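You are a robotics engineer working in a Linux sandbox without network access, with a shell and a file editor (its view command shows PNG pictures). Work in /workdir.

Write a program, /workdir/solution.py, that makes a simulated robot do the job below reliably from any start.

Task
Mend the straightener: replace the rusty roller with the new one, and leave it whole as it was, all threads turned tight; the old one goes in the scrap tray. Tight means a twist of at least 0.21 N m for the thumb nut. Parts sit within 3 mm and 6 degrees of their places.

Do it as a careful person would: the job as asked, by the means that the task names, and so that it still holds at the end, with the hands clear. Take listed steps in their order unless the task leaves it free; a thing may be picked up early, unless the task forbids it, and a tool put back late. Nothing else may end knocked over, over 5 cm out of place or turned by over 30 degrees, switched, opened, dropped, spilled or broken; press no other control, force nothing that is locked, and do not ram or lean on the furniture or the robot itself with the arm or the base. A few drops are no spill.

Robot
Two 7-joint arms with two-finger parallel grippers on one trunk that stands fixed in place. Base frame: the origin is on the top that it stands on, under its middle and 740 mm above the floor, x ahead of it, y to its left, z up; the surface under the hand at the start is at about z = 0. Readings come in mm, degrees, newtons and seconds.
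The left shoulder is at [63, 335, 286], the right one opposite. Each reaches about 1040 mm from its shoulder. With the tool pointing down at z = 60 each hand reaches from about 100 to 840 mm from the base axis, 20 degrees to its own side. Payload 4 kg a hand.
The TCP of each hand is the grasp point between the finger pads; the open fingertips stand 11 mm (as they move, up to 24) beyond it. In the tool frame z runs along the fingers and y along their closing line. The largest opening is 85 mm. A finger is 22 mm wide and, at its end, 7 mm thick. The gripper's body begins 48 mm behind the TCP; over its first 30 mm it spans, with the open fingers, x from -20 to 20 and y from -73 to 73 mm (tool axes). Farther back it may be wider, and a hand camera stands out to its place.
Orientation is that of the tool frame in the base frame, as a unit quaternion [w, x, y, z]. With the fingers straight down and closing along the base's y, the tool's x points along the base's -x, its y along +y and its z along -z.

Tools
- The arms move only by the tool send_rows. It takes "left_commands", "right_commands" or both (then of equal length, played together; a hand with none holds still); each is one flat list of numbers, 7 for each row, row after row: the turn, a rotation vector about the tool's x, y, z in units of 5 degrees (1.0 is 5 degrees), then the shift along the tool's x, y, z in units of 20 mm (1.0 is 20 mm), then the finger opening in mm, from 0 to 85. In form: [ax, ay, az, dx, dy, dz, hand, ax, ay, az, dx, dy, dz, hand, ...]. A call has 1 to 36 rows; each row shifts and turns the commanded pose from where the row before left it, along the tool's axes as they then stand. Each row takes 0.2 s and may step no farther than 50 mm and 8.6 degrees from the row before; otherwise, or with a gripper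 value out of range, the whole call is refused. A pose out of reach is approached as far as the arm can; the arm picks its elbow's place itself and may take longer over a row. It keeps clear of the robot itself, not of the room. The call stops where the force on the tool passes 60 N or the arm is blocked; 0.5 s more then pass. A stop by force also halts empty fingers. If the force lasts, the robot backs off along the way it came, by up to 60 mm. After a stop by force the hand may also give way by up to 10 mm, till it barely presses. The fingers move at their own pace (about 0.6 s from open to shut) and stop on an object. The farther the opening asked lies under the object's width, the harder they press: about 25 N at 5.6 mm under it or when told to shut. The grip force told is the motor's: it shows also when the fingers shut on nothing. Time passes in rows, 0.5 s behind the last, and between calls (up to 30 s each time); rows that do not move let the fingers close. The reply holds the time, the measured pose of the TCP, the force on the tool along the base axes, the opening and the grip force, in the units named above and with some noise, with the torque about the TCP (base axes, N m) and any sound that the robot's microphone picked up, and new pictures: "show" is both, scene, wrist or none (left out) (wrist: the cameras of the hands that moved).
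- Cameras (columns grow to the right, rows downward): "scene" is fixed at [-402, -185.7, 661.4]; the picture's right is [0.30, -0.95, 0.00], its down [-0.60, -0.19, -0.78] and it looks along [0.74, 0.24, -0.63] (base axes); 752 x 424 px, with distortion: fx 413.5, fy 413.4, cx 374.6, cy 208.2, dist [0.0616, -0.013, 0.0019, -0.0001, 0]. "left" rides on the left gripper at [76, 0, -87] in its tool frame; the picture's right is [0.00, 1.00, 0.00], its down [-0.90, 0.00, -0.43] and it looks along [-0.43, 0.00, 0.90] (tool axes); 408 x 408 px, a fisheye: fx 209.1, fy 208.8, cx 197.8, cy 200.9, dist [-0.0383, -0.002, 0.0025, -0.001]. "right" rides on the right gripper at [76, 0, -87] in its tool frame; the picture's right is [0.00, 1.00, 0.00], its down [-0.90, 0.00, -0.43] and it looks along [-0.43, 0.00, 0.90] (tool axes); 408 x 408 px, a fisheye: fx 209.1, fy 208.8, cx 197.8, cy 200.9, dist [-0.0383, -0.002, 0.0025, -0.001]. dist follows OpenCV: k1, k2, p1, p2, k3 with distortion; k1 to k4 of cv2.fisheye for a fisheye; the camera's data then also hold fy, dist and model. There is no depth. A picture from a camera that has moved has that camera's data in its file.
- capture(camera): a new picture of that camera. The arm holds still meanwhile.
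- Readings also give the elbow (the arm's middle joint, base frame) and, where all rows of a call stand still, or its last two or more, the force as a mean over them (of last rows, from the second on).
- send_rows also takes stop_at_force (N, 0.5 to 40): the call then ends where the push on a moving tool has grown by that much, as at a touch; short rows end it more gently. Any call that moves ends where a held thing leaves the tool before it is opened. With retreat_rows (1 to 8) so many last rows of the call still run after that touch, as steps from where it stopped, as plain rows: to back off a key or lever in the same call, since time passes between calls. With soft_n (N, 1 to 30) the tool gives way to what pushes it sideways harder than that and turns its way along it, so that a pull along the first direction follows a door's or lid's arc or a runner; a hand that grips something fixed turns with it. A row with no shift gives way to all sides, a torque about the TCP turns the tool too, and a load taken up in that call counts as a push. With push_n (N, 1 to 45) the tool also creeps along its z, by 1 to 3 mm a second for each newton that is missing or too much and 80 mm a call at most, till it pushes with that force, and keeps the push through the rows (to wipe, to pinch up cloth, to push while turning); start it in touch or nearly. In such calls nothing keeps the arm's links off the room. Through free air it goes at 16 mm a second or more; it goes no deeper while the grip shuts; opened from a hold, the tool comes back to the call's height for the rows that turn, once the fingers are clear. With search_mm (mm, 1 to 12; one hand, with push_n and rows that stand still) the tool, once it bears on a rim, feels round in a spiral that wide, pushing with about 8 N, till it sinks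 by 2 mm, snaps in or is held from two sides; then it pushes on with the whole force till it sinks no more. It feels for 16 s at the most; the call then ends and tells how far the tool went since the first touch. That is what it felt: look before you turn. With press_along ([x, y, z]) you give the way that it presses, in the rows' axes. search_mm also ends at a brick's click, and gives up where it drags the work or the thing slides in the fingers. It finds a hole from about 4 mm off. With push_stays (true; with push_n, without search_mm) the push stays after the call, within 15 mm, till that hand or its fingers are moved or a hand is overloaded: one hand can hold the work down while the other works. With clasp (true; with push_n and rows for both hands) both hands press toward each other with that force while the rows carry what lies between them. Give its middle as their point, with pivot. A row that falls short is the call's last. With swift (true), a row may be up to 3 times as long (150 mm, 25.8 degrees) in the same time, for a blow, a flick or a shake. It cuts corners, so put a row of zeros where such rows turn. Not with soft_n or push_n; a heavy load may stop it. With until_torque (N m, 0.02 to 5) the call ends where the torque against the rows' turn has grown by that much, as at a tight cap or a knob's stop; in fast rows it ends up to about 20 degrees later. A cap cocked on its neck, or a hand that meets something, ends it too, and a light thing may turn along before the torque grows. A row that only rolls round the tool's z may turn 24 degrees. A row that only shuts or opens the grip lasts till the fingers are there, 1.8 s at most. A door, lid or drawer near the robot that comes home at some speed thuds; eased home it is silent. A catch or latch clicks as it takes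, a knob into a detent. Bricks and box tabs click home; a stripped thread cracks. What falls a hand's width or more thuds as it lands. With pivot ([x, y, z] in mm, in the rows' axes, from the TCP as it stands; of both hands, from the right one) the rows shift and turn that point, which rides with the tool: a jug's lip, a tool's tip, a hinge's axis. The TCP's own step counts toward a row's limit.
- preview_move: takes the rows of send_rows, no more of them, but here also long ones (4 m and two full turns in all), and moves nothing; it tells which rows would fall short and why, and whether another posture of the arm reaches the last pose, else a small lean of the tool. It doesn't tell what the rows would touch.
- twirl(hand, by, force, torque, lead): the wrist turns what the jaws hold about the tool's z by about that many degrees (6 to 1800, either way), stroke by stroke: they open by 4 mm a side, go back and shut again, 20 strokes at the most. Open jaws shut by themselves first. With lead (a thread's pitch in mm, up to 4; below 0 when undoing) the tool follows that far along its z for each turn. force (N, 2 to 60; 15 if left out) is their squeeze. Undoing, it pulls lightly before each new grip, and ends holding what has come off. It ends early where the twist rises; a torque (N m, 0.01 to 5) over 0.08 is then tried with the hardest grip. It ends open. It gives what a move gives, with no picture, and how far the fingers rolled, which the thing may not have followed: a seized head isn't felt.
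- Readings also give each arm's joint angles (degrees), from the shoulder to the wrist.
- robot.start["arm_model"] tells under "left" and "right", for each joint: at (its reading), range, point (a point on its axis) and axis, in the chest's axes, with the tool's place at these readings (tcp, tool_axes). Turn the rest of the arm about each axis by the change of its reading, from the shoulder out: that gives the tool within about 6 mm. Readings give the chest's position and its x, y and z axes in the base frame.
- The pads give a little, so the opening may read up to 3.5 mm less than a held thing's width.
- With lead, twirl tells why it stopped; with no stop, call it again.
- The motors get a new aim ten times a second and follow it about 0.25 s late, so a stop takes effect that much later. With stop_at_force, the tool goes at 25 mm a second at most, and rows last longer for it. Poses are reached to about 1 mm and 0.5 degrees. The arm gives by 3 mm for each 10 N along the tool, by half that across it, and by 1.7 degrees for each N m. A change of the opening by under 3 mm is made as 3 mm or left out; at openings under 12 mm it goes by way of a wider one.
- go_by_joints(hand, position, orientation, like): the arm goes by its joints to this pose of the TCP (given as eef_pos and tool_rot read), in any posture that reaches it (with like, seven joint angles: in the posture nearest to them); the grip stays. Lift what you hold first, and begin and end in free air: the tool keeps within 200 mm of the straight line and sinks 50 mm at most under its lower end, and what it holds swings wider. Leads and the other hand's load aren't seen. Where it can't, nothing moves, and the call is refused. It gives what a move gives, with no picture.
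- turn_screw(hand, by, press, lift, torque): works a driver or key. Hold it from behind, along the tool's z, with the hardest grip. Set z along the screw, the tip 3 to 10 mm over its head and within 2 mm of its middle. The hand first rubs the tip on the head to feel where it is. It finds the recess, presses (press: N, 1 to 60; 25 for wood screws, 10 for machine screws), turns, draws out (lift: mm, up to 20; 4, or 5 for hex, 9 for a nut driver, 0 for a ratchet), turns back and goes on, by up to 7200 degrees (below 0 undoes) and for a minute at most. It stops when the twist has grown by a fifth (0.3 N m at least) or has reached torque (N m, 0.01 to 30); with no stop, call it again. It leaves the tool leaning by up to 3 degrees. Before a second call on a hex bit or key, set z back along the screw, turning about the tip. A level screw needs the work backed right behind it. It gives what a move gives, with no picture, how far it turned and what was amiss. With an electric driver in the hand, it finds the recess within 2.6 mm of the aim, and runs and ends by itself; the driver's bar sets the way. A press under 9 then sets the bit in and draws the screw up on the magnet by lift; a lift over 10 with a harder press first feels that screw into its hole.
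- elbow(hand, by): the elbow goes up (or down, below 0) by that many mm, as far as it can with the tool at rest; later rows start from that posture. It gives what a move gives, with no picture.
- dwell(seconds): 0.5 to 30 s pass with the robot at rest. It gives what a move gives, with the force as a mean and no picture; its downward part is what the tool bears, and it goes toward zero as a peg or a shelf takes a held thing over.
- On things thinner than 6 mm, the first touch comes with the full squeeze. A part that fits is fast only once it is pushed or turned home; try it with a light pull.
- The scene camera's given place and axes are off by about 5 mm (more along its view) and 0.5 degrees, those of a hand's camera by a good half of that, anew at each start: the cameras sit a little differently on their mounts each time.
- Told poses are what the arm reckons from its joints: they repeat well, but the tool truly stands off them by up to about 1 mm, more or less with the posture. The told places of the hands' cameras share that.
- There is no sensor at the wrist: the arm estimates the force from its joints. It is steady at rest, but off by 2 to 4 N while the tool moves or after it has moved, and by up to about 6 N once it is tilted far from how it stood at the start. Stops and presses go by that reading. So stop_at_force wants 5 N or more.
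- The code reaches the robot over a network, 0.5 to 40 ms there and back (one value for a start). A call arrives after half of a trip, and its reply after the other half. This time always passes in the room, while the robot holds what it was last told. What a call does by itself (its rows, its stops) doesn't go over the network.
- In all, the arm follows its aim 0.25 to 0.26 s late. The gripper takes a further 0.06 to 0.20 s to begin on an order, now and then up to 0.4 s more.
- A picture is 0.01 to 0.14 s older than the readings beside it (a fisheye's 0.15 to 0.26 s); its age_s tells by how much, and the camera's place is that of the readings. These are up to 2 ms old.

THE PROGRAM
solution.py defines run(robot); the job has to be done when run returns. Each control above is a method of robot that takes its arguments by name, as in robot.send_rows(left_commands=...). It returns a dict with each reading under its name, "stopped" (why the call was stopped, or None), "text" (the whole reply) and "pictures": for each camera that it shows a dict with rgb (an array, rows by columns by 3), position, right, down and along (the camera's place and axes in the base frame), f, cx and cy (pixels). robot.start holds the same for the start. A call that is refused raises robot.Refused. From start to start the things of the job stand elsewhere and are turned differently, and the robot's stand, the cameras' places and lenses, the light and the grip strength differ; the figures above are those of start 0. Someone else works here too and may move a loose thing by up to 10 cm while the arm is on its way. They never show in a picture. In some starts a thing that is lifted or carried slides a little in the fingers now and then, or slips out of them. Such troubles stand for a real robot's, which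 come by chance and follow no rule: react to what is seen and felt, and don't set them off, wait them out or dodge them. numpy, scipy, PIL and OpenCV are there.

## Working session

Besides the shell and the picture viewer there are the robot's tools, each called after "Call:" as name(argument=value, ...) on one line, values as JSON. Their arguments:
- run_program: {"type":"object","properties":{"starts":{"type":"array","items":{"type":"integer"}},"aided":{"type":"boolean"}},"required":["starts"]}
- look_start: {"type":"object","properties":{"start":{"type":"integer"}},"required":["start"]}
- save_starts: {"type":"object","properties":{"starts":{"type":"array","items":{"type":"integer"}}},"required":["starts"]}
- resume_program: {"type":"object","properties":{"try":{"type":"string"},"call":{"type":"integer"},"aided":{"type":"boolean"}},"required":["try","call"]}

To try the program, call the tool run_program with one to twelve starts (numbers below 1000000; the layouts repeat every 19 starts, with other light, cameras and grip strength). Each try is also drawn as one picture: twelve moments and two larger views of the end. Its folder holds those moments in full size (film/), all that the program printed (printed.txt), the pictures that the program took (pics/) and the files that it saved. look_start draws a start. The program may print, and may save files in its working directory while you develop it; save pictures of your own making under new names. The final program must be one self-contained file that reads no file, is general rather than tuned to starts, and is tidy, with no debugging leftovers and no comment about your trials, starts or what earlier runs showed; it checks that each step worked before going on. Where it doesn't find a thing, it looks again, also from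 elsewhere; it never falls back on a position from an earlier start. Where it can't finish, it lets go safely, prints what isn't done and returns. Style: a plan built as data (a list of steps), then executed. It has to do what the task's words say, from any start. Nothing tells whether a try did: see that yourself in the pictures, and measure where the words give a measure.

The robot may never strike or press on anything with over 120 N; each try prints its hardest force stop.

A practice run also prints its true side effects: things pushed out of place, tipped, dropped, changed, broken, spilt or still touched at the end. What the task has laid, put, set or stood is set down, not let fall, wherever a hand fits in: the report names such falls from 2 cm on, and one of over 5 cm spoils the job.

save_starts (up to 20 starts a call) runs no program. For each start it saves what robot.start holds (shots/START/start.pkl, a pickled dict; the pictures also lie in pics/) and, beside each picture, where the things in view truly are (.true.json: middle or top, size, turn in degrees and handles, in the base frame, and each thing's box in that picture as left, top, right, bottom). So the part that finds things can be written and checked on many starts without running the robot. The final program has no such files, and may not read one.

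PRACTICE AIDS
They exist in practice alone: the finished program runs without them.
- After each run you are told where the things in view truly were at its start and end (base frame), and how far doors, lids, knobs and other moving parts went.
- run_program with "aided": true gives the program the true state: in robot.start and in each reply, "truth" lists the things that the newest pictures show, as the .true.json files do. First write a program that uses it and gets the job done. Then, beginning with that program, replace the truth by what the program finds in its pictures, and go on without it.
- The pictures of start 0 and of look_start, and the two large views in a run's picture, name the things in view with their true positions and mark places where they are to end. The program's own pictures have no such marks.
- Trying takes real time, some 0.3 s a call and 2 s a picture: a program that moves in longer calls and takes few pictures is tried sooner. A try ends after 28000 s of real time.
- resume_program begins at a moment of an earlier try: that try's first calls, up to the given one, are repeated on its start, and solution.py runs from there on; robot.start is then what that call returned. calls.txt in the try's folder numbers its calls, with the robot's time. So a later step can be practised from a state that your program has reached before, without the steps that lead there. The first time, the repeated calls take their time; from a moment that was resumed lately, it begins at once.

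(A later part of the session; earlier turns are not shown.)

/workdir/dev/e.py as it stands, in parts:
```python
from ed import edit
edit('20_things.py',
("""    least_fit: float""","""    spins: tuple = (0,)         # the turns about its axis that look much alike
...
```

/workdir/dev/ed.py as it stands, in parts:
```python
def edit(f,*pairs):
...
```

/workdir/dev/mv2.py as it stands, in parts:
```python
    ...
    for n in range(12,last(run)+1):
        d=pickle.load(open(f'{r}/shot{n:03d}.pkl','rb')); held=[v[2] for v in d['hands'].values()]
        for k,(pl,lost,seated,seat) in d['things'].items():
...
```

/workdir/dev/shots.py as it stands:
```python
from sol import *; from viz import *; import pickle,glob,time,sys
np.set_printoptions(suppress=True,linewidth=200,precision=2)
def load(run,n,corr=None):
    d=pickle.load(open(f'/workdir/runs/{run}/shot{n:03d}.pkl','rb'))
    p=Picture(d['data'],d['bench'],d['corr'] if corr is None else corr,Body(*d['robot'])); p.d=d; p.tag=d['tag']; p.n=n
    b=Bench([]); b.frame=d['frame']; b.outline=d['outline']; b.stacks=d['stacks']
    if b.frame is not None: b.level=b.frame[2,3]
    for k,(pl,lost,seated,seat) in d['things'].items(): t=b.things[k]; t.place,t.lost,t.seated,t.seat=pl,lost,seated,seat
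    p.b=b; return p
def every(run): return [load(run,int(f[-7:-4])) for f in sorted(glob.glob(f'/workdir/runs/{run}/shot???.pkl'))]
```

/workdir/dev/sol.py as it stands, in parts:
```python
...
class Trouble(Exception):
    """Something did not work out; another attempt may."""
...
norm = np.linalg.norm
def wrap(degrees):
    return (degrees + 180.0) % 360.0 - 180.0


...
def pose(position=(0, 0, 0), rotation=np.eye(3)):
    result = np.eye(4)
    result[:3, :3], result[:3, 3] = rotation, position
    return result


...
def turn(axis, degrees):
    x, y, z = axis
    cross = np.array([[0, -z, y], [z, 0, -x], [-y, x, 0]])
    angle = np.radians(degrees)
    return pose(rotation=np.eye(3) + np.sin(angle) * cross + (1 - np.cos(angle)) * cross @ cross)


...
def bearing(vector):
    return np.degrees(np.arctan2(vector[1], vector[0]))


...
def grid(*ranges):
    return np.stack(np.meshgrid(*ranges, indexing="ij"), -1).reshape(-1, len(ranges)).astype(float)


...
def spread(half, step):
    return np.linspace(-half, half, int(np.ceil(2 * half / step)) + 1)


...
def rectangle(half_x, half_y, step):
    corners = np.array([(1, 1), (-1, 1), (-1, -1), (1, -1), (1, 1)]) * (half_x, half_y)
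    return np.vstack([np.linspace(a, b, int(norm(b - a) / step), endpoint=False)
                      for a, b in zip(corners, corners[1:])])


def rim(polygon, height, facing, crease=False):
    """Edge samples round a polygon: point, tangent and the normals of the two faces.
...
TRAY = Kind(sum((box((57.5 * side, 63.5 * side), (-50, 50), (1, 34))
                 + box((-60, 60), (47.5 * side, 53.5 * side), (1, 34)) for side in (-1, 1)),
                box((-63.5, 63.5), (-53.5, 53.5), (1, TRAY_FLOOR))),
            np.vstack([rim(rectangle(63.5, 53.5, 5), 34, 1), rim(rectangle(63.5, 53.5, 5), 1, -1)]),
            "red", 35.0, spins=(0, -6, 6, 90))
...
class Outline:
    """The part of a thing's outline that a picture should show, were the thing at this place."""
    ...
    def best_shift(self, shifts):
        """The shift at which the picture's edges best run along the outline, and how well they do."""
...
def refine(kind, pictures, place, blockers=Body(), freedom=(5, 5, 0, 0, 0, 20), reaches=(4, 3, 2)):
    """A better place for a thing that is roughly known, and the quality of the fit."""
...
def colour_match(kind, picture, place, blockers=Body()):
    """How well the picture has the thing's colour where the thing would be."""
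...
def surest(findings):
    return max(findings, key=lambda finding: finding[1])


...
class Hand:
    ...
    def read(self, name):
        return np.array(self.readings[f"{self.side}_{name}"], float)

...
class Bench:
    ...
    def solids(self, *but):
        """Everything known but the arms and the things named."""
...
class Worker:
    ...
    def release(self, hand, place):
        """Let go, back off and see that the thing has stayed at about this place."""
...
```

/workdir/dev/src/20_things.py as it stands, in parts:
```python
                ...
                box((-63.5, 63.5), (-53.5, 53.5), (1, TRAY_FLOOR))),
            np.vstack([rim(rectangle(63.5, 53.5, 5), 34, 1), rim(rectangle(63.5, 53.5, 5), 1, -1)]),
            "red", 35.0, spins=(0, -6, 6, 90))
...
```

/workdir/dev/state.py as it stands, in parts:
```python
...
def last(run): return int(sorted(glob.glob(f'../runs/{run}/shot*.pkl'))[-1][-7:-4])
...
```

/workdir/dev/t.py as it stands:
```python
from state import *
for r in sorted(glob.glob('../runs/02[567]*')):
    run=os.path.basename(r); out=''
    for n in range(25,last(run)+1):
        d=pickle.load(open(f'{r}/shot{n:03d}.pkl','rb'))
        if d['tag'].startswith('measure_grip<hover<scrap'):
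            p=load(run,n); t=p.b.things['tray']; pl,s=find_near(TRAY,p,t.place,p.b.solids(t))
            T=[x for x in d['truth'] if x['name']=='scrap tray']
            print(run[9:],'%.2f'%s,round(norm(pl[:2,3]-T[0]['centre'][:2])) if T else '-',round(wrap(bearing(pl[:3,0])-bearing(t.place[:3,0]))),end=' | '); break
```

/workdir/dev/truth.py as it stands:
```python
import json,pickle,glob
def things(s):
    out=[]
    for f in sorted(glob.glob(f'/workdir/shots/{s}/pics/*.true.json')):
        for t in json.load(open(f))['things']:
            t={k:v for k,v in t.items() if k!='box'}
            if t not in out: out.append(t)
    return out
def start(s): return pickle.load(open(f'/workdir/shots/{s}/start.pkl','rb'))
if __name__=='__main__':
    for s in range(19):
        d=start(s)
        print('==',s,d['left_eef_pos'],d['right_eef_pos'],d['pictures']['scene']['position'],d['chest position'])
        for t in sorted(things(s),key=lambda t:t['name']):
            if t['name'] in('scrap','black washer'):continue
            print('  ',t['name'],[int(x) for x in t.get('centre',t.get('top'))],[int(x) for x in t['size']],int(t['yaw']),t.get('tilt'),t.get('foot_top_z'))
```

```bash
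cd /workdir/dev && sed -n 1,340p src/70_job.py
```

```text
# ---------------------------------------------------------------- looking and moving

QUITE_SURE, SURE, FAIRLY_SURE = 0.65, 0.5, 0.38
SURVEY_HEIGHT, SEARCH_HEIGHT, CLEAR_HEIGHT, CLOSE_HEIGHT = 400.0, 190.0, 135.0, 90.0
ATTEMPTS = 8
MOST_TURNS = 11
SNUG, TIGHT, AMPLY_TIGHT = 0.35, 0.4, 0.55  # N m as read: 0.21 are asked for, and readings stray by 0.1 or so


class Worker:
    """The robot at the bench: it looks, travels, takes things and sets them down."""

    def __init__(self, robot):
        readings = dict(robot.start)
        self.robot = robot
        self.hands = [Hand(robot, side, readings) for side in ("left", "right")]
        self.bench = Bench(self.hands)
        self.things = self.bench.things
        self.bench_colours, self.corrections = {}, {}   # for each camera

    def picture(self, camera):
        picture = Picture(self.robot.capture(camera=camera)["pictures"][camera], self.bench_colours.get(camera),
                          self.corrections.get(camera, np.eye(4)), self.hands[0].body + self.hands[1].body + MAST)
        self.bench_colours[camera] = picture.bench
        return picture

    def look(self, hand):
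        hand.rest()
        return self.picture(hand.side)

    def park(self, hand, *targets):
        """Take the hand out of the other one's way to the straightener and to the targets."""
        if self.bench.frame is not None:
            targets += tuple(apply(self.bench.frame, [(-130, 0, 0), (130, 0, 0)]))
        for tool in self.bench.parking(hand, targets):
            if self.go(hand, tool):
                hand.parked = True
                return
        raise Trouble(f"the {hand.side} arm finds no place to wait")

    def go(self, hand, target):
        """Take a clear way to a pose in free air; return whether there was one."""
        route = self.bench.route(hand, target)
        if route:
            start, end = route
            hand.parked = False
            hand.move(start)
            hand.swing(end, hand.arm.solve(end))
            hand.move(target)
        return bool(route)

    def reach(self, hand, target):
        """Go to a pose in free air, once the other arm is out of the way; return whether there was a way."""
        if target is None:
            return False
        other = self.bench.other(hand)
        if other.parked and self.go(hand, target):
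            return True
        self.park(other, target[:3, 3], hand.aim[:3, 3])
        return self.go(hand, target)

    def travel(self, hand, target):
        """Reach the target, by way of the space over the straightener if need be."""
        if not self.reach(hand, target):
            self.reach(hand, self.bench.viewpoint(hand, self.bench.frame[:3, 3], SEARCH_HEIGHT))
            if not self.reach(hand, target):
                raise Trouble(f"the {hand.side} arm finds no clear way")

    def nearest_hand(self, point):
        return min(self.hands, key=lambda hand: abs(norm(point - hand.arm.foot) - 480) + 200 * hand.parked)

    def views(self, point, height):
        """Go to one viewpoint after another, first over the point, and yield the pictures taken there."""
        cells = grid(np.arange(-150, 900, 280), np.arange(-700, 701, 280), [0])
        cells = cells[depth_inside(self.bench.outline, cells) > 0]
        for over in [point, *sorted(cells, key=lambda cell: norm(cell - point))]:
            hand = self.nearest_hand(over)
            if self.reach(hand, self.bench.viewpoint(hand, over, height)):
                yield [self.look(hand), self.picture("scene")]

    def look_round(self, hand, stops, height):
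        """Pictures from over each stop's point, the camera turned by its twist from the arm's outward line."""
        side = np.copysign(1, wrap(bearing(hand.aim[:3, 0]) - bearing(hand.aim[:3, 3] - hand.arm.foot)))
        pictures = []
        for point, twist in stops:
            azimuths = bearing(point - hand.arm.foot) + side * twist + np.array([-15, 0, 15])
            if self.reach(hand, self.bench.viewpoint(hand, point, height, azimuths)):
                pictures.append(self.look(hand))
        return pictures

    def sight(self, thing, picture):
        """Note just where the picture shows the thing; return whether it is about where it should be."""
        place, sure = find_near(thing.kind, picture, thing.place, self.bench.solids(thing), 2 if thing.seated else 12)
        as_expected = not thing.seated and apart(place, thing.place) < 1.5
        thing.lost = sure < thing.kind.least_fit - 0.1 * as_expected
        if thing.lost:
            thing.seated, thing.fallen = False, not self.bench.stands(thing)
        elif thing.kind is PLATE or not thing.seated:
            thing.place = place
        return not thing.lost

    def search(self, thing, pictures, near=None):
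        """The place at which the pictures most likely show the thing, and how sure that is."""
        bench, kind, blockers = self.bench, thing.kind, self.bench.solids(thing)
        if kind not in PATTERNS:
            places = [place for place in bench.resting_places(thing) if near is None or apart(place, near) < 60]
            guesses = [guesses_in(picture, kind, places, blockers + bench.twin_lines(thing, picture.eye), bench.level)
                       for picture in pictures]
            if thing.fallen and thing.seat is not None:
                guesses.insert(0, [thing.seat, shift(z=kind.depth) @ thing.seat])
            return find_small(kind, pictures, itertools.chain(*guesses), blockers)
        heights = (0, PLATE_SEAT) if thing.fallen and kind is PLATE else (0,)
        place, sure = surest(find_large(kind, pictures, bench.level + height, blockers) for height in heights)
        if kind is PLATE:   # Its holes tell which way round it lies; in doubt it lies as it did.
            place = max(place, place @ turn(Z, 180), key=lambda way: (
                refine(kind, pictures[:1], way, blockers)[1] + 0.04 * way[:3, 0] @ thing.place[:3, 0]))
        return place, sure

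    def examine(self, thing, place):
        """Look closely from two sides at what may be the thing; return how it lies and how sure that is."""
        point, height = place[:3, 3], CLOSE_HEIGHT + place[2, 3] - self.bench.level + thing.kind.height
        pictures = self.look_round(self.nearest_hand(point), [(point, 90), (point, -90)], height)
        if not pictures:
            return place, 0.0
        found, sure = self.search(thing, pictures, place)
        if thing.fallen and len(pictures) > 1 and sure > 0:
            blockers = self.bench.solids(thing)
            askew, quality = find_askew(thing.kind, pictures, found, blockers)
            sunk = np.mean(blockers.distance(apply(askew, thing.kind.skin)) < -0.5) > 0.15
            if quality > max(sure + 0.2, 0.7) and not sunk:
                return askew, quality * colour_match(thing.kind, pictures[0], askew, blockers)
        return found, sure

    def find(self, thing, pictures=()):
        """Search for a thing in the pictures at hand, then from one viewpoint after another."""
        last = self.bench.frame if thing.place is None else thing.place
        views = self.views(last[:3, 3], SURVEY_HEIGHT if thing.kind in PATTERNS else SEARCH_HEIGHT)
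        for view in filter(None, itertools.chain([pictures], views)):
            place, sure = self.search(thing, view)
            if thing.kind.width and sure > FAIRLY_SURE and (thing.fallen or sure < QUITE_SURE):
                place, sure = self.examine(thing, place)
            if sure > SURE:
                return thing.found_at(place)
        thing.fallen = True
        raise Trouble(f"the {thing.name} is nowhere to be seen")

    def notice_moves(self, picture):
        """Find anew the loose things that the picture should show and doesn't; return whether there were any."""
        held, gone = [hand.held for hand in self.hands], []
        for thing in self.things.values():
            if thing.lost or thing.seated or thing in held or thing.kind is LEAFLET:
                continue
            blockers = sum((each.kind.body.at(each.place) for each in gone), self.bench.solids(thing))
            if (picture.scale(thing.place[:3, 3]) > 0.55
                    and Outline(picture, thing.kind, thing.place, blockers).share > 0.7
                    and find_near(thing.kind, picture, thing.place, blockers, 8.0)[1] < 0.8 * thing.kind.least_fit):
                thing.lost = True
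                gone.append(thing)
        for thing in gone:
            self.find(thing, [picture])
        return bool(gone)

    def approach(self, hand, thing, grip):
        """Come over the thing with open fingers and see where it is; return the pose to grasp it at."""
        for number in range(4):
            believed = thing.place
            tool = self.bench.stance(hand, thing, believed, grip)
            if tool is None:
                raise Trouble(f"the {thing.name} is out of the hand's reach")
            self.travel(hand, backed_off(tool, thing.kind.lift))
            picture = self.look(hand)
            if not self.sight(thing, picture):
                self.find(thing, [picture])
            elif apart(believed, thing.place) < 6 and (number or not self.notice_moves(picture)):
                if thing.kind is PLATE:
                    return thing.place @ inverse(grip)
                return pose(thing.place[:3, 3] - believed[:3, 3]) @ tool
        raise Trouble(f"the {thing.name} does not keep still")

    def grasp(self, hand, thing, tool):
        """Go down round the thing and shut the fingers on it."""
        kind = thing.kind
        short = hand.feel(tool, force=8)
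        if short is not None:
            if short > 3:
                thing.lost = thing.fallen = not thing.seated
                raise Trouble(f"the fingers met something on their way round the {thing.name}")
            hand.move(backed_off(tool, short + 1.5))
        widths = [kind.width]
        if kind.tumbles and abs(tool[:3, 1] @ thing.place[:3, 2]) > 0.15:
            widths += [kind.height, np.hypot(kind.width, kind.height)]
        hand.set_opening(min(widths) - kind.squeeze)
        if not min(widths) - 3.7 < hand.gap < max(widths) + 2.7:
            thing.lost = thing.fallen = not thing.seated
            raise Trouble(f"the fingers missed the {thing.name}")
        hand.held, hand.grip = thing, inverse(hand.tool) @ thing.place
        hand.grip[1, 3] -= apply(hand.grip, kind.height / 2 * Z)[1]

    def measure_grip(self, hand):
        """See just where between the fingers the thing is, even if it has slid down in them."""
        thing, picture = hand.held, self.look(hand)
        blockers = self.bench.solids(thing)
        place, sure = find_near(thing.kind, picture, thing.place, blockers, 3.0)
        if sure < FAIRLY_SURE or apart(place, thing.place) > 1.5:
            lower, quality = surest(refine(thing.kind, [picture], shift(z=-slide) @ thing.place, blockers,
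                                           (0.1, 0.1, 5, 0, 0, 5)) for slide in range(0, 24, 3))
            if quality > sure - 0.05:
                place, sure = lower, quality
        if sure > FAIRLY_SURE:
            hand.grip, thing.place = inverse(hand.tool) @ place, place
        return picture

    def take(self, hand, thing, grip):
        """Pick the thing up and lift it clear."""
        hand.set_opening(thing.kind.opening)
        self.grasp(hand, thing, self.approach(hand, thing, grip))
        self.lift(hand)

    def lift(self, hand):
        thing = hand.held
        if hand.follow(straight_line(hand.aim, backed_off(hand.aim, thing.kind.lift), 5, 2), stop_at_force=25):
            raise Trouble(f"the {thing.name} sticks")
        thing.seated = False

    def hover(self, hand, place):
        """Carry the held thing over a place; return the pose to put it there, and a picture."""
        thing = hand.held
        tool = self.bench.stance(hand, thing, place, hand.grip)
        if tool is None:
            raise Trouble(f"the hand can't bring the {thing.name} there")
        self.travel(hand, backed_off(tool, thing.kind.lift))
        picture = self.measure_grip(hand)
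        if thing.kind is PLATE:
            return place @ inverse(hand.grip), picture
        return pose((place - tool @ hand.grip)[:3, 3]) @ tool, picture

    def release(self, hand, place):
        """Let go, back off and see that the thing has stayed at about this place."""
        thing, hand.held = hand.held, None
        thing.place = place
        hand.let_go(thing.kind)
        if not self.sight(thing, self.look(hand)):
            thing.fallen = True
            raise Trouble(f"the {thing.name} did not stay where it was put")

    def set_down(self, hand, holds=()):
        """Stand the held thing on a free part of the bench, from where these holds can take it again."""
        thing, heights = hand.held, [0.0]
        for number in range(5):
            place = self.bench.free_spot(thing, [(hand, hand.grip), *holds])
            tool, picture = self.hover(hand, place)
            if not number and self.notice_moves(picture):
                continue
            short = hand.feel(tool, force=7, beyond=12)
            if short is not None:
                # The same height at two places is the bench's, wherever the thing sits in the fingers.
                if np.abs(short - np.array(heights)).min() < 3.5:
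                    return self.release(hand, place)
                heights.append(short)
            self.bench.shunned += thing.kind.body.at(place)
            hand.move(backed_off(tool, thing.kind.lift))
        raise Trouble(f"the {thing.name} finds no footing")

    def ways_to_take(self, thing):
        """The holds by which the thing can be taken from where it is."""
        holds = self.bench.holds(thing, thing.place, UPRIGHT if thing.seated else ANY_TILT)
        if not holds and not thing.seated and thing.kind is not PLATE:
            holds = self.bench.makeshift_holds(thing)
        if not holds:
            thing.lost = not thing.seated   # It may have been seen amiss.
            raise Trouble(f"no hand can take the {thing.name}")
        return holds

    def easiest_hold(self, thing):
        holds = self.ways_to_take(thing)
        return holds[min(holds)]

    def stand_on_bench(self, thing):
        for _ in range(6):
            if self.bench.stands(thing):
                return
            hand, grip = self.easiest_hold(thing)
            self.take(hand, thing, grip)
            self.set_down(hand)
        raise Trouble(f"the {thing.name} can't be stood up")

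    def fetch(self, thing, there):
        """Get the thing into a hand with one of these holds, by way of the bench if need be."""
        if slope(thing.place[:3, 2]) > 4:
            self.stand_on_bench(thing)
        if not there:
            raise Trouble(f"no hand can bring the {thing.name} to its place")
        here = self.ways_to_take(thing)
        both = here.keys() & there.keys()
        hand, grip = there[min(both or there)]
        if not both:
            helper, first_grip = here[min(here)]
            self.take(helper, thing, first_grip)
            self.set_down(helper, [(hand, grip)])
        self.take(hand, thing, grip)
        return hand

    def free_hands(self):
        """Set down or let go of whatever is held, and draw the fingers back from the work."""
        for hand in self.hands:
            if hand.held and hand.held.seated:
                hand.held = None
            if not hand.held and hand.opening < hand.gap - 2:
                hand.set_opening(min(round(hand.gap) + 12, 85))
            low = self.bench.level + CLEAR_HEIGHT - hand.aim[2, 3]
            hand.move(backed_off(hand.aim, np.clip(low, 0, 60)))
            if hand.held:
                self.set_down(hand)

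    def give_up(self):
        """Lower whatever is still held till it touches, and let go."""
        for hand in self.hands:
            if hand.held:
                kind = hand.held.kind
                hand.feel(shift(z=self.bench.level - hand.held.place[2, 3]) @ hand.aim, force=7, beyond=12)
                hand.held = None
                hand.let_go(kind)

    def recover(self):
        """After a trouble: free the hands, look at the place from above, and find whatever is missing."""
        self.free_hands()
        if self.things["leaflet"].lost:
            return
        pictures = []
        for hand in self.hands:
            if not hand.parked and self.reach(hand, self.bench.viewpoint(hand, hand.aim[:3, 3], SEARCH_HEIGHT)):
                pictures.append(self.look(hand))
                self.notice_moves(pictures[-1])
        for thing in self.things.values():
            if thing.lost and thing.place is not None:
                self.find(thing, pictures)


# ---------------------------------------------------------------- the steps of the job
```

```bash
cd /workdir/dev && sed -n 341,680p src/70_job.py
```

```text
class Mechanic(Worker):
    """The steps of the job. Each may be begun anew after a Trouble."""

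    def overview(self):
        """Raise both hands, and find the straightener and the extent of the bench."""
        bench, plate = self.bench, self.things["plate"]
        for hand in self.hands:
            hand.move(shift(z=max(SURVEY_HEIGHT - hand.aim[2, 3], 0)) @ hand.aim)
        pictures = [*map(self.look, self.hands), self.picture("scene")]
        bench.outline = bench_outline(pictures, bench.level)
        views = self.views(350 * X, SURVEY_HEIGHT)
        place, sure = find_large(PLATE, pictures, bench.level + PLATE_SEAT)
        while sure < 0.4:
            view = next(views, None)
            if view is None:
                raise Trouble("the straightener is nowhere to be seen")
            pictures += view
            place, sure = find_large(PLATE, pictures, bench.level + PLATE_SEAT)
        plate.place, plate.lost = place, False
        bench.frame = place @ shift(z=-PLATE_SEAT)
        self.pictures = pictures

    def survey(self):
        """From high over the straightener, see which way round it is and where the leaflet stands."""
        bench, plate = self.bench, self.things["plate"]
        middle = plate.place[:3, 3]
        hand = self.nearest_hand(middle)
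        overhead = self.look_round(hand, [(middle, 150), (middle, 60)], SURVEY_HEIGHT)
        if not overhead:
            raise Trouble("no camera gets over the straightener")
        self.pictures = [*overhead, self.picture("scene"), *self.pictures]
        bench.outline = bench_outline(self.pictures, bench.level)

        place, _ = find_large(PLATE, overhead, bench.level + PLATE_SEAT)
        studs = np.column_stack([STUDS, [12, 12]])
        place = min((place, place @ turn(Z, 180)), key=lambda each: sum(
            picture.at(picture.likeness("yellow"), apply(each, studs)).sum() for picture in overhead))
        self.place_straightener(place @ shift(z=-PLATE_SEAT))
        self.find(self.things["leaflet"], self.pictures)
        nuts = self.things["first nut"], self.things["second nut"]
        ease = {each: min(bench.best_turner(each, nut)[1] - abs(norm(nut.seat[:3, 3] - each.arm.foot) - 450) / 10
                          for nut in nuts) + 10 * (each is hand) for each in self.hands}
        self.hands.sort(key=ease.get, reverse=True)

    def place_straightener(self, frame):
        self.bench.frame, self.bench.level = frame, frame[2, 3]
        seats = {"plate": (0, 0, PLATE_SEAT)}
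        for which, stud in zip(("first", "second"), STUDS):
            seats[f"{which} washer"], seats[f"{which} nut"] = (*stud, PLATE_TOP), (*stud, WASHER_TOP)
        for name, thing in self.things.items():
            if name in seats:
                thing.place = thing.seat = frame @ shift(*seats[name])
                thing.seated, thing.lost = True, False
            elif not thing.lost:
                thing.place = shift(z=frame[2, 3] - thing.place[2, 3]) @ thing.place

    def measure(self):
        """Feel the straightener's height, then learn its place and the hand camera's error from all sides."""
        bench, hand, plate = self.bench, self.hands[0], self.things["plate"]
        top = apply(plate.place, PLATE.height * Z)
        stops = zip(apply(plate.place, np.outer([60, -60, 60, -60], X)), (130, 50, -50, -130))
        pictures = self.look_round(hand, stops, 150)
        hand.set_opening(0)
        self.travel(hand, bench.viewpoint(hand, top, 150, bearing(hand.aim[:3, 0]) + np.arange(-30, 31, 15)))
        touch = pose(top + finger_reach(0) * Z, hand.aim[:3, :3])
        higher = hand.feel(touch, force=7, beyond=18, slow=15)
        hand.move(backed_off(hand.aim, 30))
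        if higher is None or higher > 20:
            raise Trouble("the plate's handle is not where it was seen")
        place = shift(z=higher) @ plate.place

        def places_for(values):
            return [picture.camera @ inverse(picture.told @ motion(values[:6])) @ nudged(place, values[6:])
                    for picture in pictures]

        values = fit_outlines(PLATE, pictures, places_for, (3, 3, 3, 0.4, 0.4, 0.4, 5, 5, 0, 0, 0, 3),
                              bench.solids(plate), (14, 10, 7, 5, 3, 2, 2))
        qualities = [Outline(picture, PLATE, seen, bench.solids(plate)).quality()
                     for picture, seen in zip(pictures, places_for(values))]
        if len(qualities) < 2 or min(qualities) < QUITE_SURE:
            raise Trouble("the views of the plate do not agree")
        self.corrections[hand.side] = motion(values[:6])
        self.place_straightener(nudged(place, values[6:]) @ shift(z=-PLATE_SEAT))
        self.pictures = pictures + self.pictures

    def take_stock(self):
        """Find the tray and the new roller, and keep room free for the plate."""
        for name in ("tray", "new roller"):
            self.find(self.things[name], self.pictures)
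        plate = self.things["plate"]
        spot = self.bench.free_spot(plate, [self.easiest_hold(plate)])
        self.bench.reserved = box((-153, 153), (-63, 63), (0, 30)).at(spot)

    def plan_strokes(self, hand, nut):
        """The tilt and the grip with which to turn a nut, and the azimuths at the ends of a stroke."""
        tilt, sweep = self.bench.best_turner(hand, nut)
        if sweep < 20:
            raise Trouble(f"there is no room to turn the {nut.name}")
        return tilt, NUT.grip(tilt), *self.bench.stroke(hand, nut, NUT.grip(tilt))

    def sight_nut(self, nut, pictures, freedom):
        """Where on its stud the pictures show the nut."""
        guesses = [nut.seat @ shift(z=rise) @ turn(Z, spin) for rise in (0, 3, 6, 9) for spin in NUT.spins]
        place, sure = surest(refine(NUT, pictures, guess, self.bench.solids(nut), freedom) for guess in guesses)
        if sure < SURE:
            nut.went_missing()
            raise Trouble(f"the {nut.name} is not seen on its stud")
        return place

    def grasp_nut(self, hand, nut, grip, first, sweep):
        """See a nut on its stud from both ends of the stroke, and grasp it; return the tool's pose."""
        hand.set_opening(NUT.opening)
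        self.travel(hand, backed_off(holding(nut.seat, grip, first + sweep / 2), NUT.lift))
        pictures = []
        for degrees in (sweep / 2, -sweep):
            hand.follow(turning(hand.aim, nut.seat, degrees))
            pictures.append(self.look(hand))
        nut.place = self.sight_nut(nut, pictures, (2, 2, 3, 0, 0, 20))
        washer = self.things[nut.name.replace("nut", "washer")]
        nut.seat = shift(*nut.place[:2, 3], nut.seat[2, 3])
        washer.place = washer.seat = nut.seat @ shift(z=-WASHER.height)
        start = holding(nut.place, grip, first)
        self.grasp(hand, nut, start)
        hand.held = None
        return start

    def unscrew(self, name):
        """Turn a nut off its stud, stroke by stroke under a light pull, and stand it on the bench."""
        nut, hand = self.things[name], self.hands[0]
        if not nut.seated:
            return self.stand_on_bench(nut)
        _, grip, first, last = self.plan_strokes(hand, nut)
        sweep = last - first
        start = self.grasp_nut(hand, nut, grip, first, sweep)
        for _ in range(int(MOST_TURNS * 360 / sweep)):
            height, pulled = hand.tool[2, 3], backed_off(start, 4.5)
            hand.follow([pulled, *turning(pulled, nut.seat, sweep)])
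            if hand.tool[2, 3] - height > 3:
                hand.held = nut
                self.lift(hand)
                return self.set_down(hand)
            start = backed_off(start, THREAD_PITCH * sweep / 360)
            self.grip_anew(hand, nut, start, sweep)
        raise Trouble(f"the {name} does not come off")

    def grip_anew(self, hand, nut, start, degrees):
        """Let go of a nut that has been turned so far from the start, roll back and take it again."""
        end = turned(start, nut.seat, degrees)
        hand.follow([end, NUT.opening, *turning(end, nut.seat, -degrees), NUT.width - NUT.squeeze])
        if abs(hand.gap - NUT.width) > 4:
            nut.went_missing()
            raise Trouble(f"the {nut.name} is gone from its stud")

    def take_off(self, name):
        self.stand_on_bench(self.things[name])

    def find_rust(self):
        """See which of the rollers is the rusty one."""
        bench, hand = self.bench, self.hands[0]
        self.travel(hand, bench.viewpoint(hand, bench.frame[:3, 3], 150))
        picture = self.look(hand)

        def rustiness(pin):
            tops = apply(bench.frame @ shift(*pin), rim(circle(17), ROLLER_TOP, 1)[:, 0])
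            tops = tops[picture.shows(tops, bench.solids())]
            return np.median(picture.at(picture.chroma, tops) @ (1, -1)) if len(tops) else -1.0

        *sound, rusty = sorted(PINS, key=rustiness)
        if rustiness(rusty) < rustiness(sound[-1]) + 0.15:
            raise Trouble("no roller looks rusty")
        bench.stacks = sound
        for name, height in (("rusty roller", BASE_TOP), ("collar", ROLLER_TOP)):
            thing = self.things[name]
            thing.place = thing.seat = bench.frame @ shift(*rusty, height)
            thing.seated, thing.lost = True, False
        self.things["new roller"].seat = self.things["rusty roller"].seat

    def scrap(self):
        """Stand the rusty roller in the tray."""
        bench, roller, tray = self.bench, self.things["rusty roller"], self.things["tray"]
        if (np.abs(apply(inverse(tray.place) @ roller.place, 15 * Z)) < (50, 40, 28)).all():
            return None
        spots = [pose(offset + TRAY_FLOOR * Z) for offset in rosette((22, 8))]
        holds = (bench.holds(roller, tray.place @ spot, ANY_TILT) for spot in spots)
        hand = self.fetch(roller, next(filter(None, holds), {}))
        for _ in range(3):
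            believed = tray.place
            reached = (spot for spot in spots if bench.stance(hand, roller, believed @ spot, hand.grip) is not None)
            place = believed @ next(reached, spots[0])
            tool, picture = self.hover(hand, place)
            if not self.sight(tray, picture):
                self.find(tray, [picture])
            elif apart(tray.place, believed) < 6:
                short = hand.feel(tool, force=7, beyond=12)
                if short is None or short > 15:
                    raise Trouble("the rusty roller does not reach the tray's floor")
                return self.release(hand, place)
        raise Trouble("the tray does not keep still")

    def lower_onto_seat(self, hand, tool, depth, slack):
        """Lower the held part over its pin or stud, trying round about if it lands on top."""
        short = depth
        for offset in rosette((1.6, 6), (3.2, 10)):
            trial = pose(offset) @ tool
            hand.move(backed_off(trial, short + 5))
            short = hand.feel(trial, force=9, beyond=6, slow=short + 5)
            if short is None:
                break
            if short < slack:
                return backed_off(trial, short)
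            hand.move(backed_off(hand.aim, 5))
        raise Trouble(f"the {hand.held.name} does not go onto its seat")

    def fit(self, name):
        """Put a part on its seat."""
        thing = self.things[name]
        if thing.seated:
            return
        holds = self.bench.holds(thing, thing.seat, UPRIGHT)
        hand = self.fetch(thing, {key: hold for key, hold in holds.items() if hold[0] is self.hands[0]} or holds)
        tool, _ = self.hover(hand, thing.seat)
        self.lower_onto_seat(hand, tool, thing.kind.depth, slack=5)
        thing.seated = True
        self.release(hand, thing.seat)

    def screw_on(self, name):
        """Start a nut on its stud, run it down and tighten it."""
        nut, hand = self.things[name], self.hands[0]
        tilt, grip, last, first = self.plan_strokes(hand, nut)
        sweep = last - first
        if nut.seated:
            start = self.grasp_nut(hand, nut, grip, first, sweep)
        else:
            entry = nut.seat @ shift(z=THREAD_LENGTH)
            self.fetch(nut, {(abs(tilt), tilt, 0): (hand, grip)})
            start = holding(entry, grip, first)
            self.catch_thread(hand, entry, first, sweep)
        snug, unloaded = False, [hand.twist]
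        for _ in range(int(MOST_TURNS * 360 / -sweep) + 4):
            done = sweep / 2 + wrap(bearing(hand.aim[:3, 0]) - first - sweep / 2)
            start = backed_off(start, THREAD_PITCH * done / 360)
            self.grip_anew(hand, nut, start, done)
            unloaded.append(hand.twist)
            if snug and self.tighten(hand, nut, np.median(unloaded), sweep):
                break
            pressed = backed_off(start, THREAD_PITCH * sweep / 720)
            snug = not snug and hand.follow([pressed, *turning(pressed, nut.seat, sweep)], until_torque=SNUG)
        else:
            raise Trouble(f"the {name} does not get tight")
        hand.let_go(NUT)
        nut.place = self.sight_nut(nut, [self.look(hand)], (0, 0, 5, 0, 0, 20))
        if nut.place[2, 3] - nut.seat[2, 3] > 2.5:
            self.unscrew(name)
            raise Trouble(f"the {name} jammed before it was home")

    def catch_thread(self, hand, entry, first, sweep):
        """Set the held nut on its stud, turn it one stroke under a light push, and try it with a light pull."""
        nut = hand.held
        self.travel(hand, backed_off(holding(entry, hand.grip, first + sweep / 2), 20))
        hand.follow(turning(hand.aim, entry, -sweep / 2))
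        self.measure_grip(hand)
        start = self.lower_onto_seat(hand, holding(entry, hand.grip, first), 3, slack=4)
        height, pressed = hand.tool[2, 3], backed_off(start, -2.5)
        hand.follow([pressed, *turning(pressed, entry, sweep)], until_torque=2 * SNUG)
        hand.move(shift(z=height + 3.5 - hand.aim[2, 3]) @ hand.aim)
        if hand.tool[2, 3] - height > 2:
            raise Trouble(f"the {nut.name} has not caught the thread")
        hand.held, nut.seated = None, True
        hand.follow([backed_off(hand.aim, -4), NUT.opening])

    def tighten(self, hand, nut, unloaded, sweep):
        """Turn on by small steps, reading the twist at rest; return whether the nut is tight."""
        twists = [0.0, 0.0]
        for _ in range(min(int(-sweep / 3), 16)):
            hand.move(turned(hand.aim, nut.seat, -3))
            twists = sorted([*twists, hand.twist - unloaded])[-3:]
            if np.mean(twists) > AMPLY_TIGHT:
                break
        return np.mean(twists) > TIGHT

    def clear_hands(self):
        for hand in self.hands:
            if not hand.parked:
                self.park(hand)


# ---------------------------------------------------------------- the plan

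PLAN = [
    ("find the straightener", Mechanic.overview),
    ("survey the bench", Mechanic.survey),
    ("measure the straightener", Mechanic.measure),
    ("find the tray and the new roller", Mechanic.take_stock),
    ("unscrew the first nut", Mechanic.unscrew, "first nut"),
    ("take off the first washer", Mechanic.take_off, "first washer"),
    ("unscrew the second nut", Mechanic.unscrew, "second nut"),
    ("take off the second washer", Mechanic.take_off, "second washer"),
    ("take off the plate", Mechanic.take_off, "plate"),
    ("find the rusty roller", Mechanic.find_rust),
    ("take off its collar", Mechanic.take_off, "collar"),
    ("put the rusty roller in the scrap tray", Mechanic.scrap),
    ("fit the new roller", Mechanic.fit, "new roller"),
    ("put the collar back", Mechanic.fit, "collar"),
    ("put the plate back", Mechanic.fit, "plate"),
    ("put the first washer back", Mechanic.fit, "first washer"),
    ("put the second washer back", Mechanic.fit, "second washer"),
    ("screw the first nut tight", Mechanic.screw_on, "first nut"),
    ("screw the second nut tight", Mechanic.screw_on, "second nut"),
    ("take the hands clear", Mechanic.clear_hands),
]


def attempt(mechanic, title, action, *arguments):
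    """Do one step, beginning anew after each trouble; return whether it got done."""
    for number in range(ATTEMPTS):
        try:
            if number:
                mechanic.recover()
            action(mechanic, *arguments)
            return True
        except (Trouble, mechanic.robot.Refused) as trouble:
            print(f"While trying to {title}: {trouble}")
    return False


def run(robot):
    mechanic = Mechanic(robot)
    for number, step in enumerate(PLAN):
        if not attempt(mechanic, *step):
            attempt(mechanic, "free the hands", Mechanic.free_hands)
            attempt(mechanic, "let go", Mechanic.give_up)
            print("Not done:", "; ".join(title for title, *_ in PLAN[number:]))
            return
    print("The straightener is mended.")
```

```bash
cd /workdir/dev && cat state.py build.sh ed.py; cat t2.py; ./build.sh sol.py; time python3 t.py
```

```text
# rebuild a Mechanic from a saved shot
from shots import *
import truth,re
class FakeRobot:
    class Refused(Exception): pass
def mech(run,n):
    s=int(re.search(r'start(\d+)',run).group(1))
    r=FakeRobot()
    try: r.start=pickle.load(open(f'/workdir/runs/{run}/start0.pkl','rb'))
    except Exception: r.start=truth.start(s if s<38 else s%19)
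    m=Mechanic(r); p=load(run,n); d=p.d; b=m.bench
    b.frame=d['frame']; b.outline=d['outline']; b.stacks=d['stacks']
    if b.frame is not None: b.level=b.frame[2,3]
    for k,(pl,lost,seated,seat) in d['things'].items(): t=b.things[k]; t.place,t.lost,t.seated,t.seat=pl,lost,seated,seat
    m.hands.sort(key=lambda h:list(d['hands']).index(h.side))
    if 'readings' in d: m.hands[0].readings.update(d['readings'])
    for h in m.hands:
        tool,gap,held,grip=d['hands'][h.side]; h.aim=tool; h.opening=gap; h.held=held and b.things[held]; h.grip=grip
    if 'reserved' in d: b.reserved=Body(*d['reserved'])
    m.p=p
    return m
def topview(b,extra=(),text='',k=0.5):
    xs,ys=np.arange(950,-300,-1/k),np.arange(700,-700,-1/k); P=grid(xs,ys,[0]); im=np.full((len(P),3),60,np.uint8)
    im[depth_inside(b.outline,P)>0]=(150,170,200)
    def paint(body,col):
        for pl,sz in zip(body.poses,body.sizes):
            pts=Body(pl,sz).skin(10); pts=pts[pts[:,2]<400]
            if len(pts): cv2.fillConvexPoly(im,cv2.convexHull(np.column_stack([(700-pts[:,1])*k,(950-pts[:,0])*k]).astype(np.int32)),col)
    im=im.reshape(len(xs),len(ys),3)
    paint(b.reserved,(190,210,160)); paint(MAST+b.hands[0].arm.column+b.hands[1].arm.column,(90,90,90)); paint(FRAME.at(b.frame),(0,120,0))
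    C=dict(black=(0,0,0),yellow=(230,200,0),steel=(255,255,255),rust=(140,60,0),red=(220,0,0),paper=(235,235,235))
    for t in sorted([t for t in b.things.values() if not t.lost],key=lambda t:t.place[2,3]): paint(t.kind.body.at(t.place),C[t.kind.colour])
    for e in extra: paint(e,(255,0,255))
    cv2.putText(im,text+' '+b.hands[0].side,(4,14),0,.5,(0,255,0)); return im
import os
def last(run): return int(sorted(glob.glob(f'../runs/{run}/shot*.pkl'))[-1][-7:-4])
def parts(b,tool,opening,obs):
    _,f,r=gripper(round(opening)); f,r=apply(tool,f),apply(tool,r); w=apply(tool,np.outer([-70,-125,-215,-309],Z))[:,:2]
    g=min((norm(w-h.arm.foot[:2],axis=1)-(108,115,115,115)).min() for h in b.hands)
    return np.array([obs.distance(f).min()+.5,obs.distance(r).min()-4,g,f[:,2].min()-b.level+10])
#!/bin/sh
# build.sh out [extra]
cd /workdir/dev; python3 - "$@" <<'P'
import sys,glob
open(sys.argv[1],'w').write('\n\n'.join(open(f).read() for f in sorted(glob.glob('src/*.py'))+sys.argv[2:]))
P
def edit(f,*pairs):
    f='/workdir/dev/src/'+f if not f.startswith('/') else f
    s=open(f).read()
    for p in pairs:
        if len(p)==2:
            assert s.count(p[0])==1,(s.count(p[0]),p[0]); s=s.replace(*p)
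        else:
            a=s.index(p[0]); b=s.index(p[1],a) if p[1] else len(s); s=s[:a]+p[2]+s[b:]
    open(f,'w').write(s)
from state import *
ims=[]
for run in('027_start31','025_start16','025_start11'):
    for n in range(25,last(run)+1):
        d=pickle.load(open(f'../runs/{run}/shot{n:03d}.pkl','rb'))
        if d['tag'].startswith('measure_grip<hover<scrap'):
            p=load(run,n); t=p.b.things['tray']; TRAY.spins=(0,); pl,s=find_near(TRAY,p,t.place,p.b.solids(t)); o=Outline(p,TRAY,pl,p.b.solids(t))
            print(run,d['camera'],list(d['hands']),s,o.quality(),o.share)
            im=cv2.resize(np.ascontiguousarray(p.lens['rgb']),None,fx=2.4,fy=2.4,interpolation=cv2.INTER_CUBIC)
            for q in o.pixels: cv2.circle(im,tuple(((q+.5)*2.4).astype(int)),1,(0,255,0),-1)
            ims.append(im[200:720,220:740]); break
cv2.imwrite('v.png',np.hstack(ims)[...,::-1])
10 0.89 1 -1 | 11 0.81 6 1 | 12 0.74 4 0 | 14 0.89 - 0 | 15 0.87 - 1 | 16 0.62 3 0 | 17 0.74 - 0 | 18 0.94 2 -1 | 3 0.93 1 0 | 9 0.81 3 0 | 19 0.70 - -1 | 20 0.89 2 0 | 21 0.87 2 0 | 22 0.87 1 0 | 23 0.82 1 -1 | 25 0.90 1 -1 | 26 0.86 2 1 | 27 0.84 1 1 | 32 0.93 2 -1 | 33 0.82 - 0 | 35 0.80 2 90 | 22 0.85 1 0 | 24 0.81 2 0 | 25 0.86 1 -1 | 28 0.86 2 1 | 29 0.91 2 0 | 30 0.78 1 0 | 31 0.58 15 90 | 34 0.87 - 0 | 36 0.76 - -1 | 37 0.89 2 0 | 
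real	0m7.019s
user	0m4.627s
sys	0m0.086s
```

```bash
cd /workdir/dev && cat > t.py <<'E'
from state import *
import sol
cases=[]
for r in sorted(glob.glob('../runs/02[567]*')):
    run=os.path.basename(r)
    for n in range(25,last(run)+1):
        d=pickle.load(open(f'{r}/shot{n:03d}.pkl','rb'))
        if d['tag'].startswith('measure_grip<hover<scrap'):
            cases.append((run,load(run,n),d)); break
def fn(kind, picture, place, blockers, fz, reach=12.0):
    shifts = grid(spread(reach, 1.5), spread(reach, 1.5), [0])
    found = []
    for spin in kind.spins:
        guess = place @ turn(Z, spin)
        offset, _ = Outline(picture, kind, guess, blockers).best_shift(shifts)
        found.append(refine(kind, [picture], pose(offset) @ guess, blockers,(5,5,fz,0,0,20), reaches=(3, 2, 2) if not fz else (5,3,2)))
    place, quality = surest(found)
    return place, quality * (0.6 + 0.4 * colour_match(kind, picture, place, blockers))
def edges(a,b,inner=None,h=34):
    e=[rim(rectangle(a,b,5),h,1),rim(rectangle(a,b,5),1,-1)]
    if inner: e.append(rim(rectangle(a-inner,b-inner,5)[::-1],h,1))
    return np.vstack(e)
for name,e,fz in [('now',edges(63.5,53.5),0),('z',edges(63.5,53.5),3),('63',edges(63,53),0),('63z',edges(63,53),3),('62.5',edges(62.5,52.5),0),('in3',edges(63,53,3),0),('in3z',edges(63,53,3),3),('in4z',edges(63.5,53.5,4),3)]:
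    TRAY.edges=e; out=[]
    for run,p,d in cases:
        t=p.b.things['tray']; pl,s=fn(TRAY,p,t.place,p.b.solids(t),fz)
        T=[x for x in d['truth'] if x['name']=='scrap tray']
        out.append((s,norm(pl[:2,3]-T[0]['centre'][:2]) if T else np.nan,wrap(bearing(pl[:3,0])-bearing(t.place[:3,0])),pl[2,3]-t.place[2,3]))
    o=np.array(out); print(name,'scores',np.sort(o[:,0])[:4].round(2),o[:,0].mean().round(2),'err',np.sort(o[~np.isnan(o[:,1]),1])[-4:].round(1),'turned',[cases[i][0] for i in np.flatnonzero(abs(o[:,2])>20)],'dz',o[:,3].min().round(1),o[:,3].mean().round(1),o[:,3].max().round(1))
print([x for x in cases[0][2]['truth'] if x['name']=='scrap tray'])
E
python3 t.py
```

```text
now scores [0.58 0.62 0.7  0.74] 0.83 err [ 2.8  4.1  6.3 15. ] turned ['026_start35', '027_start31'] dz 0.0 0.0 0.0
z scores [0.77 0.77 0.77 0.78] 0.86 err [3.2 3.9 5.9 7.2] turned ['026_start35'] dz -3.6 -0.1 3.3
63 scores [0.63 0.67 0.68 0.69] 0.78 err [3.2 3.6 3.8 4.6] turned ['026_start35'] dz 0.0 0.0 0.0
63z scores [0.69 0.71 0.73 0.73] 0.83 err [2.6 3.6 3.9 4.4] turned ['026_start35'] dz -2.4 1.1 4.7
62.5 scores [0.58 0.6  0.62 0.63] 0.73 err [4.3 4.7 5.  8.7] turned ['025_start12', '026_start35', '027_start34'] dz 0.0 0.0 0.0
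in3 scores [0.58 0.63 0.64 0.65] 0.75 err [ 6.5  7.9  8.7 14.4] turned ['025_start12', '026_start20', '026_start35'] dz 0.0 0.0 0.0
in3z scores [0.64 0.74 0.75 0.77] 0.83 err [ 6.1  6.7  7.8 10.5] turned ['025_start10', '026_start35'] dz -2.4 1.6 4.8
in4z scores [0.53 0.6  0.61 0.62] 0.76 err [ 5.3  5.6  9.2 13.1] turned ['025_start10', '025_start17', '025_start3', '026_start19', '026_start35'] dz -4.0 0.9 6.3
[{'name': 'scrap tray', 'centre': [426.0, 212.0, 14.0], 'size': [130.0, 110.0, 35.0], 'yaw': -120.0, 'tilt': 0, 'foot_top_z': [-4.0, 31.0]}]
```

```bash
cd /workdir/dev && python3 - <<'E'
from ed import edit
edit('20_things.py',("np.vstack([rim(rectangle(63.5, 53.5, 5), 34, 1), rim(rectangle(63.5, 53.5, 5), 1, -1)])","np.vstack([rim(rectangle(63, 53, 5), 34, 1), rim(rectangle(63, 53, 5), 1, -1)])"))
edit('70_job.py',
("        self.bench_colours, self.corrections = {}, {}   # for each camera\n","        self.bench_colours, self.corrections = {}, {}   # for each camera\n        self.pictures = []                              # of the bench before the work\n"),
("""< (50, 40, 28)).all():
            return None
""","""< (50, 40, 28)).all():
            return
"""),
("""                    raise Trouble("the rusty roller does not reach the tray's floor")
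                return self.release(hand, place)
""","""                    raise Trouble("the rusty roller does not reach the tray's floor")
                self.release(hand, place)
                return
"""),
)
E
./build.sh sol.py; python3 -m pyflakes sol.py 2>&1 | head; awk 'length>120{print FILENAME": "FNR": "length}' src/*; cat debug.py; cat ev.sh lg.sh
python3 - <<'E'
import re,collections
s=open('/workdir/dev/sol.py').read()
import ast
t=ast.parse(s)
names=collections.Counter()
for n in ast.walk(t):
    if isinstance(n,ast.Name) and isinstance(n.ctx,ast.Load): names[n.id]+=1
    if isinstance(n,ast.Attribute) and isinstance(n.ctx,ast.Load): names[n.attr]+=1
for n in ast.walk(t):
    if isinstance(n,(ast.FunctionDef,ast.ClassDef)) and not names[n.name]: print('unused def',n.name)
    if isinstance(n,ast.Name) and isinstance(n.ctx,ast.Store) and not names[n.id] and n.id!='_': print('unused name',n.id,n.lineno)
    if isinstance(n,ast.Attribute) and isinstance(n.ctx,ast.Store) and not names[n.attr]: print('unused attr',n.attr,n.lineno)
    if isinstance(n,ast.FunctionDef):
        used={m.id for m in ast.walk(n) if isinstance(m,ast.Name) and isinstance(m.ctx,ast.Load)}
        for a in n.args.args:
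            if a.arg not in used and a.arg!='self': print('unused arg',n.name,a.arg)
        for m in ast.walk(n):
            if isinstance(m,ast.Name) and isinstance(m.ctx,ast.Store) and m.id not in used and m.id!='_': print('unused local',n.name,m.id)
E
```

```text
python3.13: No module named pyflakes
# ---- dev only
import pickle as _pk, time as _time, traceback as _tb, sys as _sys
np.set_printoptions(suppress=True,linewidth=220,precision=2)
_T0=_time.process_time()
class _Spy:
    def __init__(s,r): s._r=r; s.start=r.start; s.Refused=r.Refused; s.n=0; s.truth=r.start.get('truth'); s.last=dict(r.start)
    def __getattr__(s,n):
        f=getattr(s._r,n)
        def g(**k):
            try: r=f(**k)
            except s.Refused as e:
                print('   REFUSED',n,e,np.round(k.get('position',0)),np.round(k.get('like',0))); raise
            s.n+=1
            if 'truth' in r and r.get('pictures'): s.truth=r['truth']
            s.last.update(r)
            if n in('capture','dwell','preview_move'): return r
            h=k.get('hand') or ('left' if 'left_commands' in k else 'right')
            ex={a:b for a,b in r.items() if not a.startswith(('left_','right_','chest')) and a not in('text','pictures','truth','t') and b is not None and 'allow a turn' not in a and not a.startswith('stopped in')}
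            fr=_sys._getframe(1); names=[]
            while fr and len(names)<3:
                if fr.f_code.co_name not in('follow','g','w','swing'): names.append(fr.f_code.co_name)
                fr=fr.f_back
            print(f'  #{s.n}',r.get('t'),h[0],n[:2],'<'.join(names[:2]),*[r.get(h+'_'+a) for a in('eef_pos','force')],r[h+'_ft_torque'][2],r[h+'_finger_gap'],np.round(r[h+'_joint angles']).astype(int).tolist(),str(ex).replace("the force on the tool changed by as much as was asked; the commanded pose now lies on the row's line, as far along as the tool got",'touch').replace('the torque grew by the amount asked; the commanded pose is now the measured one','torque')[:330] if ex else '')
            return r
        return g
_shots=[0]
def _wrap(cls,name,after):
    f=getattr(cls,name)
    def w(self,*a,**k):
        r=f(self,*a,**k); after(self,r,*a,**k); return r
    setattr(cls,name,w)
def _pic(self,p,camera):
    fr=_sys._getframe(2); names=[]
    while fr and len(names)<4:
        if fr.f_code.co_name not in('w','look'): names.append(fr.f_code.co_name)
        fr=fr.f_back
    p.n=_shots[0]; _shots[0]+=1
    d=dict(data=dict(p.lens),camera=camera,tag='<'.join(names),bench=p.bench,corr=inverse(p.told)@p.camera,robot=(p.robot.poses,p.robot.sizes),truth=self.robot.truth,frame=self.bench.frame,outline=self.bench.outline,stacks=self.bench.stacks,
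           things={n:(t.place,t.lost,t.seated,t.seat) for n,t in self.things.items()},hands={h.side:(h.tool,h.gap,h.held and h.held.name,h.grip) for h in self.hands},call=self.robot.n,readings={k:v for k,v in self.hands[0].readings.items() if k.startswith(('left_','right_'))},reserved=(self.bench.reserved.poses,self.bench.reserved.sizes))
    _pk.dump(d,open(f'shot{p.n:03d}.pkl','wb')); print(f'  shot {p.n}',camera,d['tag'])
_wrap(Worker,'picture',_pic)
_NAMES={'nut':'thumb nut','washer':'black washer','plate':'bridge plate','tray':'scrap tray','new roller':'roller','rusty roller':'rusty roller','leaflet':'leaflet','collar':'collar'}
def _true(self,thing):
    n=[v for k,v in _NAMES.items() if k in thing.name][0]
    T=[t for t in self.robot.truth or [] if t['name']==n or n=='collar' and n in t['name']]
    if not T or thing.place is None: return ''
    t=min(T,key=lambda t:norm(np.array(t['centre'][:2])-thing.place[:2,3]))
    return f"err {apply(thing.place,thing.kind.height/2*Z)-t['centre']} tilt {slope(thing.place[:3,2]):.0f}/{t.get('tilt')}"
_fn=find_near
def find_near(kind,picture,place,blockers,reach=12.0):
    r=_fn(kind,picture,place,blockers,reach)
    if _sys._getframe(1).f_code.co_name not in('judge','<listcomp>') and (_sys._getframe(1).f_code.co_name!='notice_moves' or r[1]<.5): print('    near',kind.colour,'moved',r[0][:3,3]-place[:3,3],'sure %.2f'%r[1])
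    return r
_fl=find_large
def find_large(kind,*a,**k):
    r=_fl(kind,*a,**k); print('    large',kind.colour,r[0][:3,3],round(bearing(r[0][:3,0]),1),'sure %.2f'%r[1]); return r
_wrap(Worker,'sight',lambda s,r,thing,*a,**k:print('    sight',thing.name,r,thing.place[:3,3],_true(s,thing)))
_wrap(Worker,'find',lambda s,r,thing,*a,**k:print('    found',thing.name,thing.place[:3,3],_true(s,thing)))
_fa=find_askew
def find_askew(*a):
    r=_fa(*a); print('    askew',r[0][:3,3],round(slope(r[0][:3,2])),'%.2f'%r[1]); return r
_se=Worker.search
def _search(s,thing,pictures,near=None):
    t0=_time.process_time(); r=_se(s,thing,pictures,near)
    print('    search',thing.name,thing.fallen,[p.n for p in pictures],r[0] is not None and (r[0][:3,3]-s.bench.level*Z,round(slope(r[0][:3,2]))),'sure %.2f'%r[1],'cpu %.1f'%(_time.process_time()-t0)); return r
Worker.search=_search
_wrap(Hand,'feel',lambda s,r,*a,**k:r is not None and print('    short %.2f'%r))
_at=attempt
def attempt(m,title,action,*a):
    print('STEP',title); r=_at(m,title,action,*a); s=m
    if title.startswith('measure') and r: print('    frame',s.bench.frame[:3,3],round(bearing(s.bench.frame[:3,0]),1),_true(s,s.things['plate']),[(h.side[0],*map(int,s.bench.best_turner(h,s.things[n]))) for h in s.hands[:1] for n in('first nut','second nut')])
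    return r
def _mg(s,r,hand,*a,**k):
    t=hand.held; t.place=hand.tool@hand.grip; print('    grip',t.name,hand.grip[:3,3],_true(s,t))
_wrap(Worker,'measure_grip',_mg)
_wrap(Mechanic,'sight_nut',lambda s,r,nut,*a:print('    nut',r[:3,3]-nut.seat[:3,3]))
_run=run
def run(robot):
    _pk.dump({k:v for k,v in robot.start.items() if k!='pictures'},open('start0.pkl','wb'))
    import io,contextlib
    with open('log.txt','w',buffering=1) as f, contextlib.redirect_stdout(f):
        try: _run(_Spy(robot))
        except Exception: print(_tb.format_exc())
    L=open('log.txt').read()
    for l in L.split('\n'):
        if l.startswith(('While','Not done','The stra','DROP')): print(l[:130])
    if 'Traceback' in L: print(L[-500:])
    print('cpu',round(_time.process_time()-_T0,1))
#!/bin/sh
# events
for r in "$@"; do echo "== $r"; awk '/STEP unscrew the first/,0' /workdir/runs/$r/log.txt | grep "DROP\|search \|found \|While\|askew\|Error" | grep -v "slipped" | sed 's/array//; s/  */ /g; s/ ,/,/g; s/While trying to//' | cut -c1-130 | uniq | head -${N:-60}; done
#!/bin/sh
# lg.sh run from to
awk "/$2/,/$3/" /workdir/runs/$1/log.txt | sed -E 's/ \[(-?[0-9]+, ){6}-?[0-9]+\]//; s/<attempt.*<run//; s/<attempt//; s/ +/ /g; s/\{.stopped.: .stopped in row [0-9]+ \((left|right) hand\)//; s/, /,/g' | cut -c1-${4:-150}
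unused local match_pattern score
unused local match_pattern score
unused def run
unused def __init__
unused def __add__
unused def __init__
unused def __init__
unused def __init__
unused def __init__
unused def __init__
unused def __init__
```

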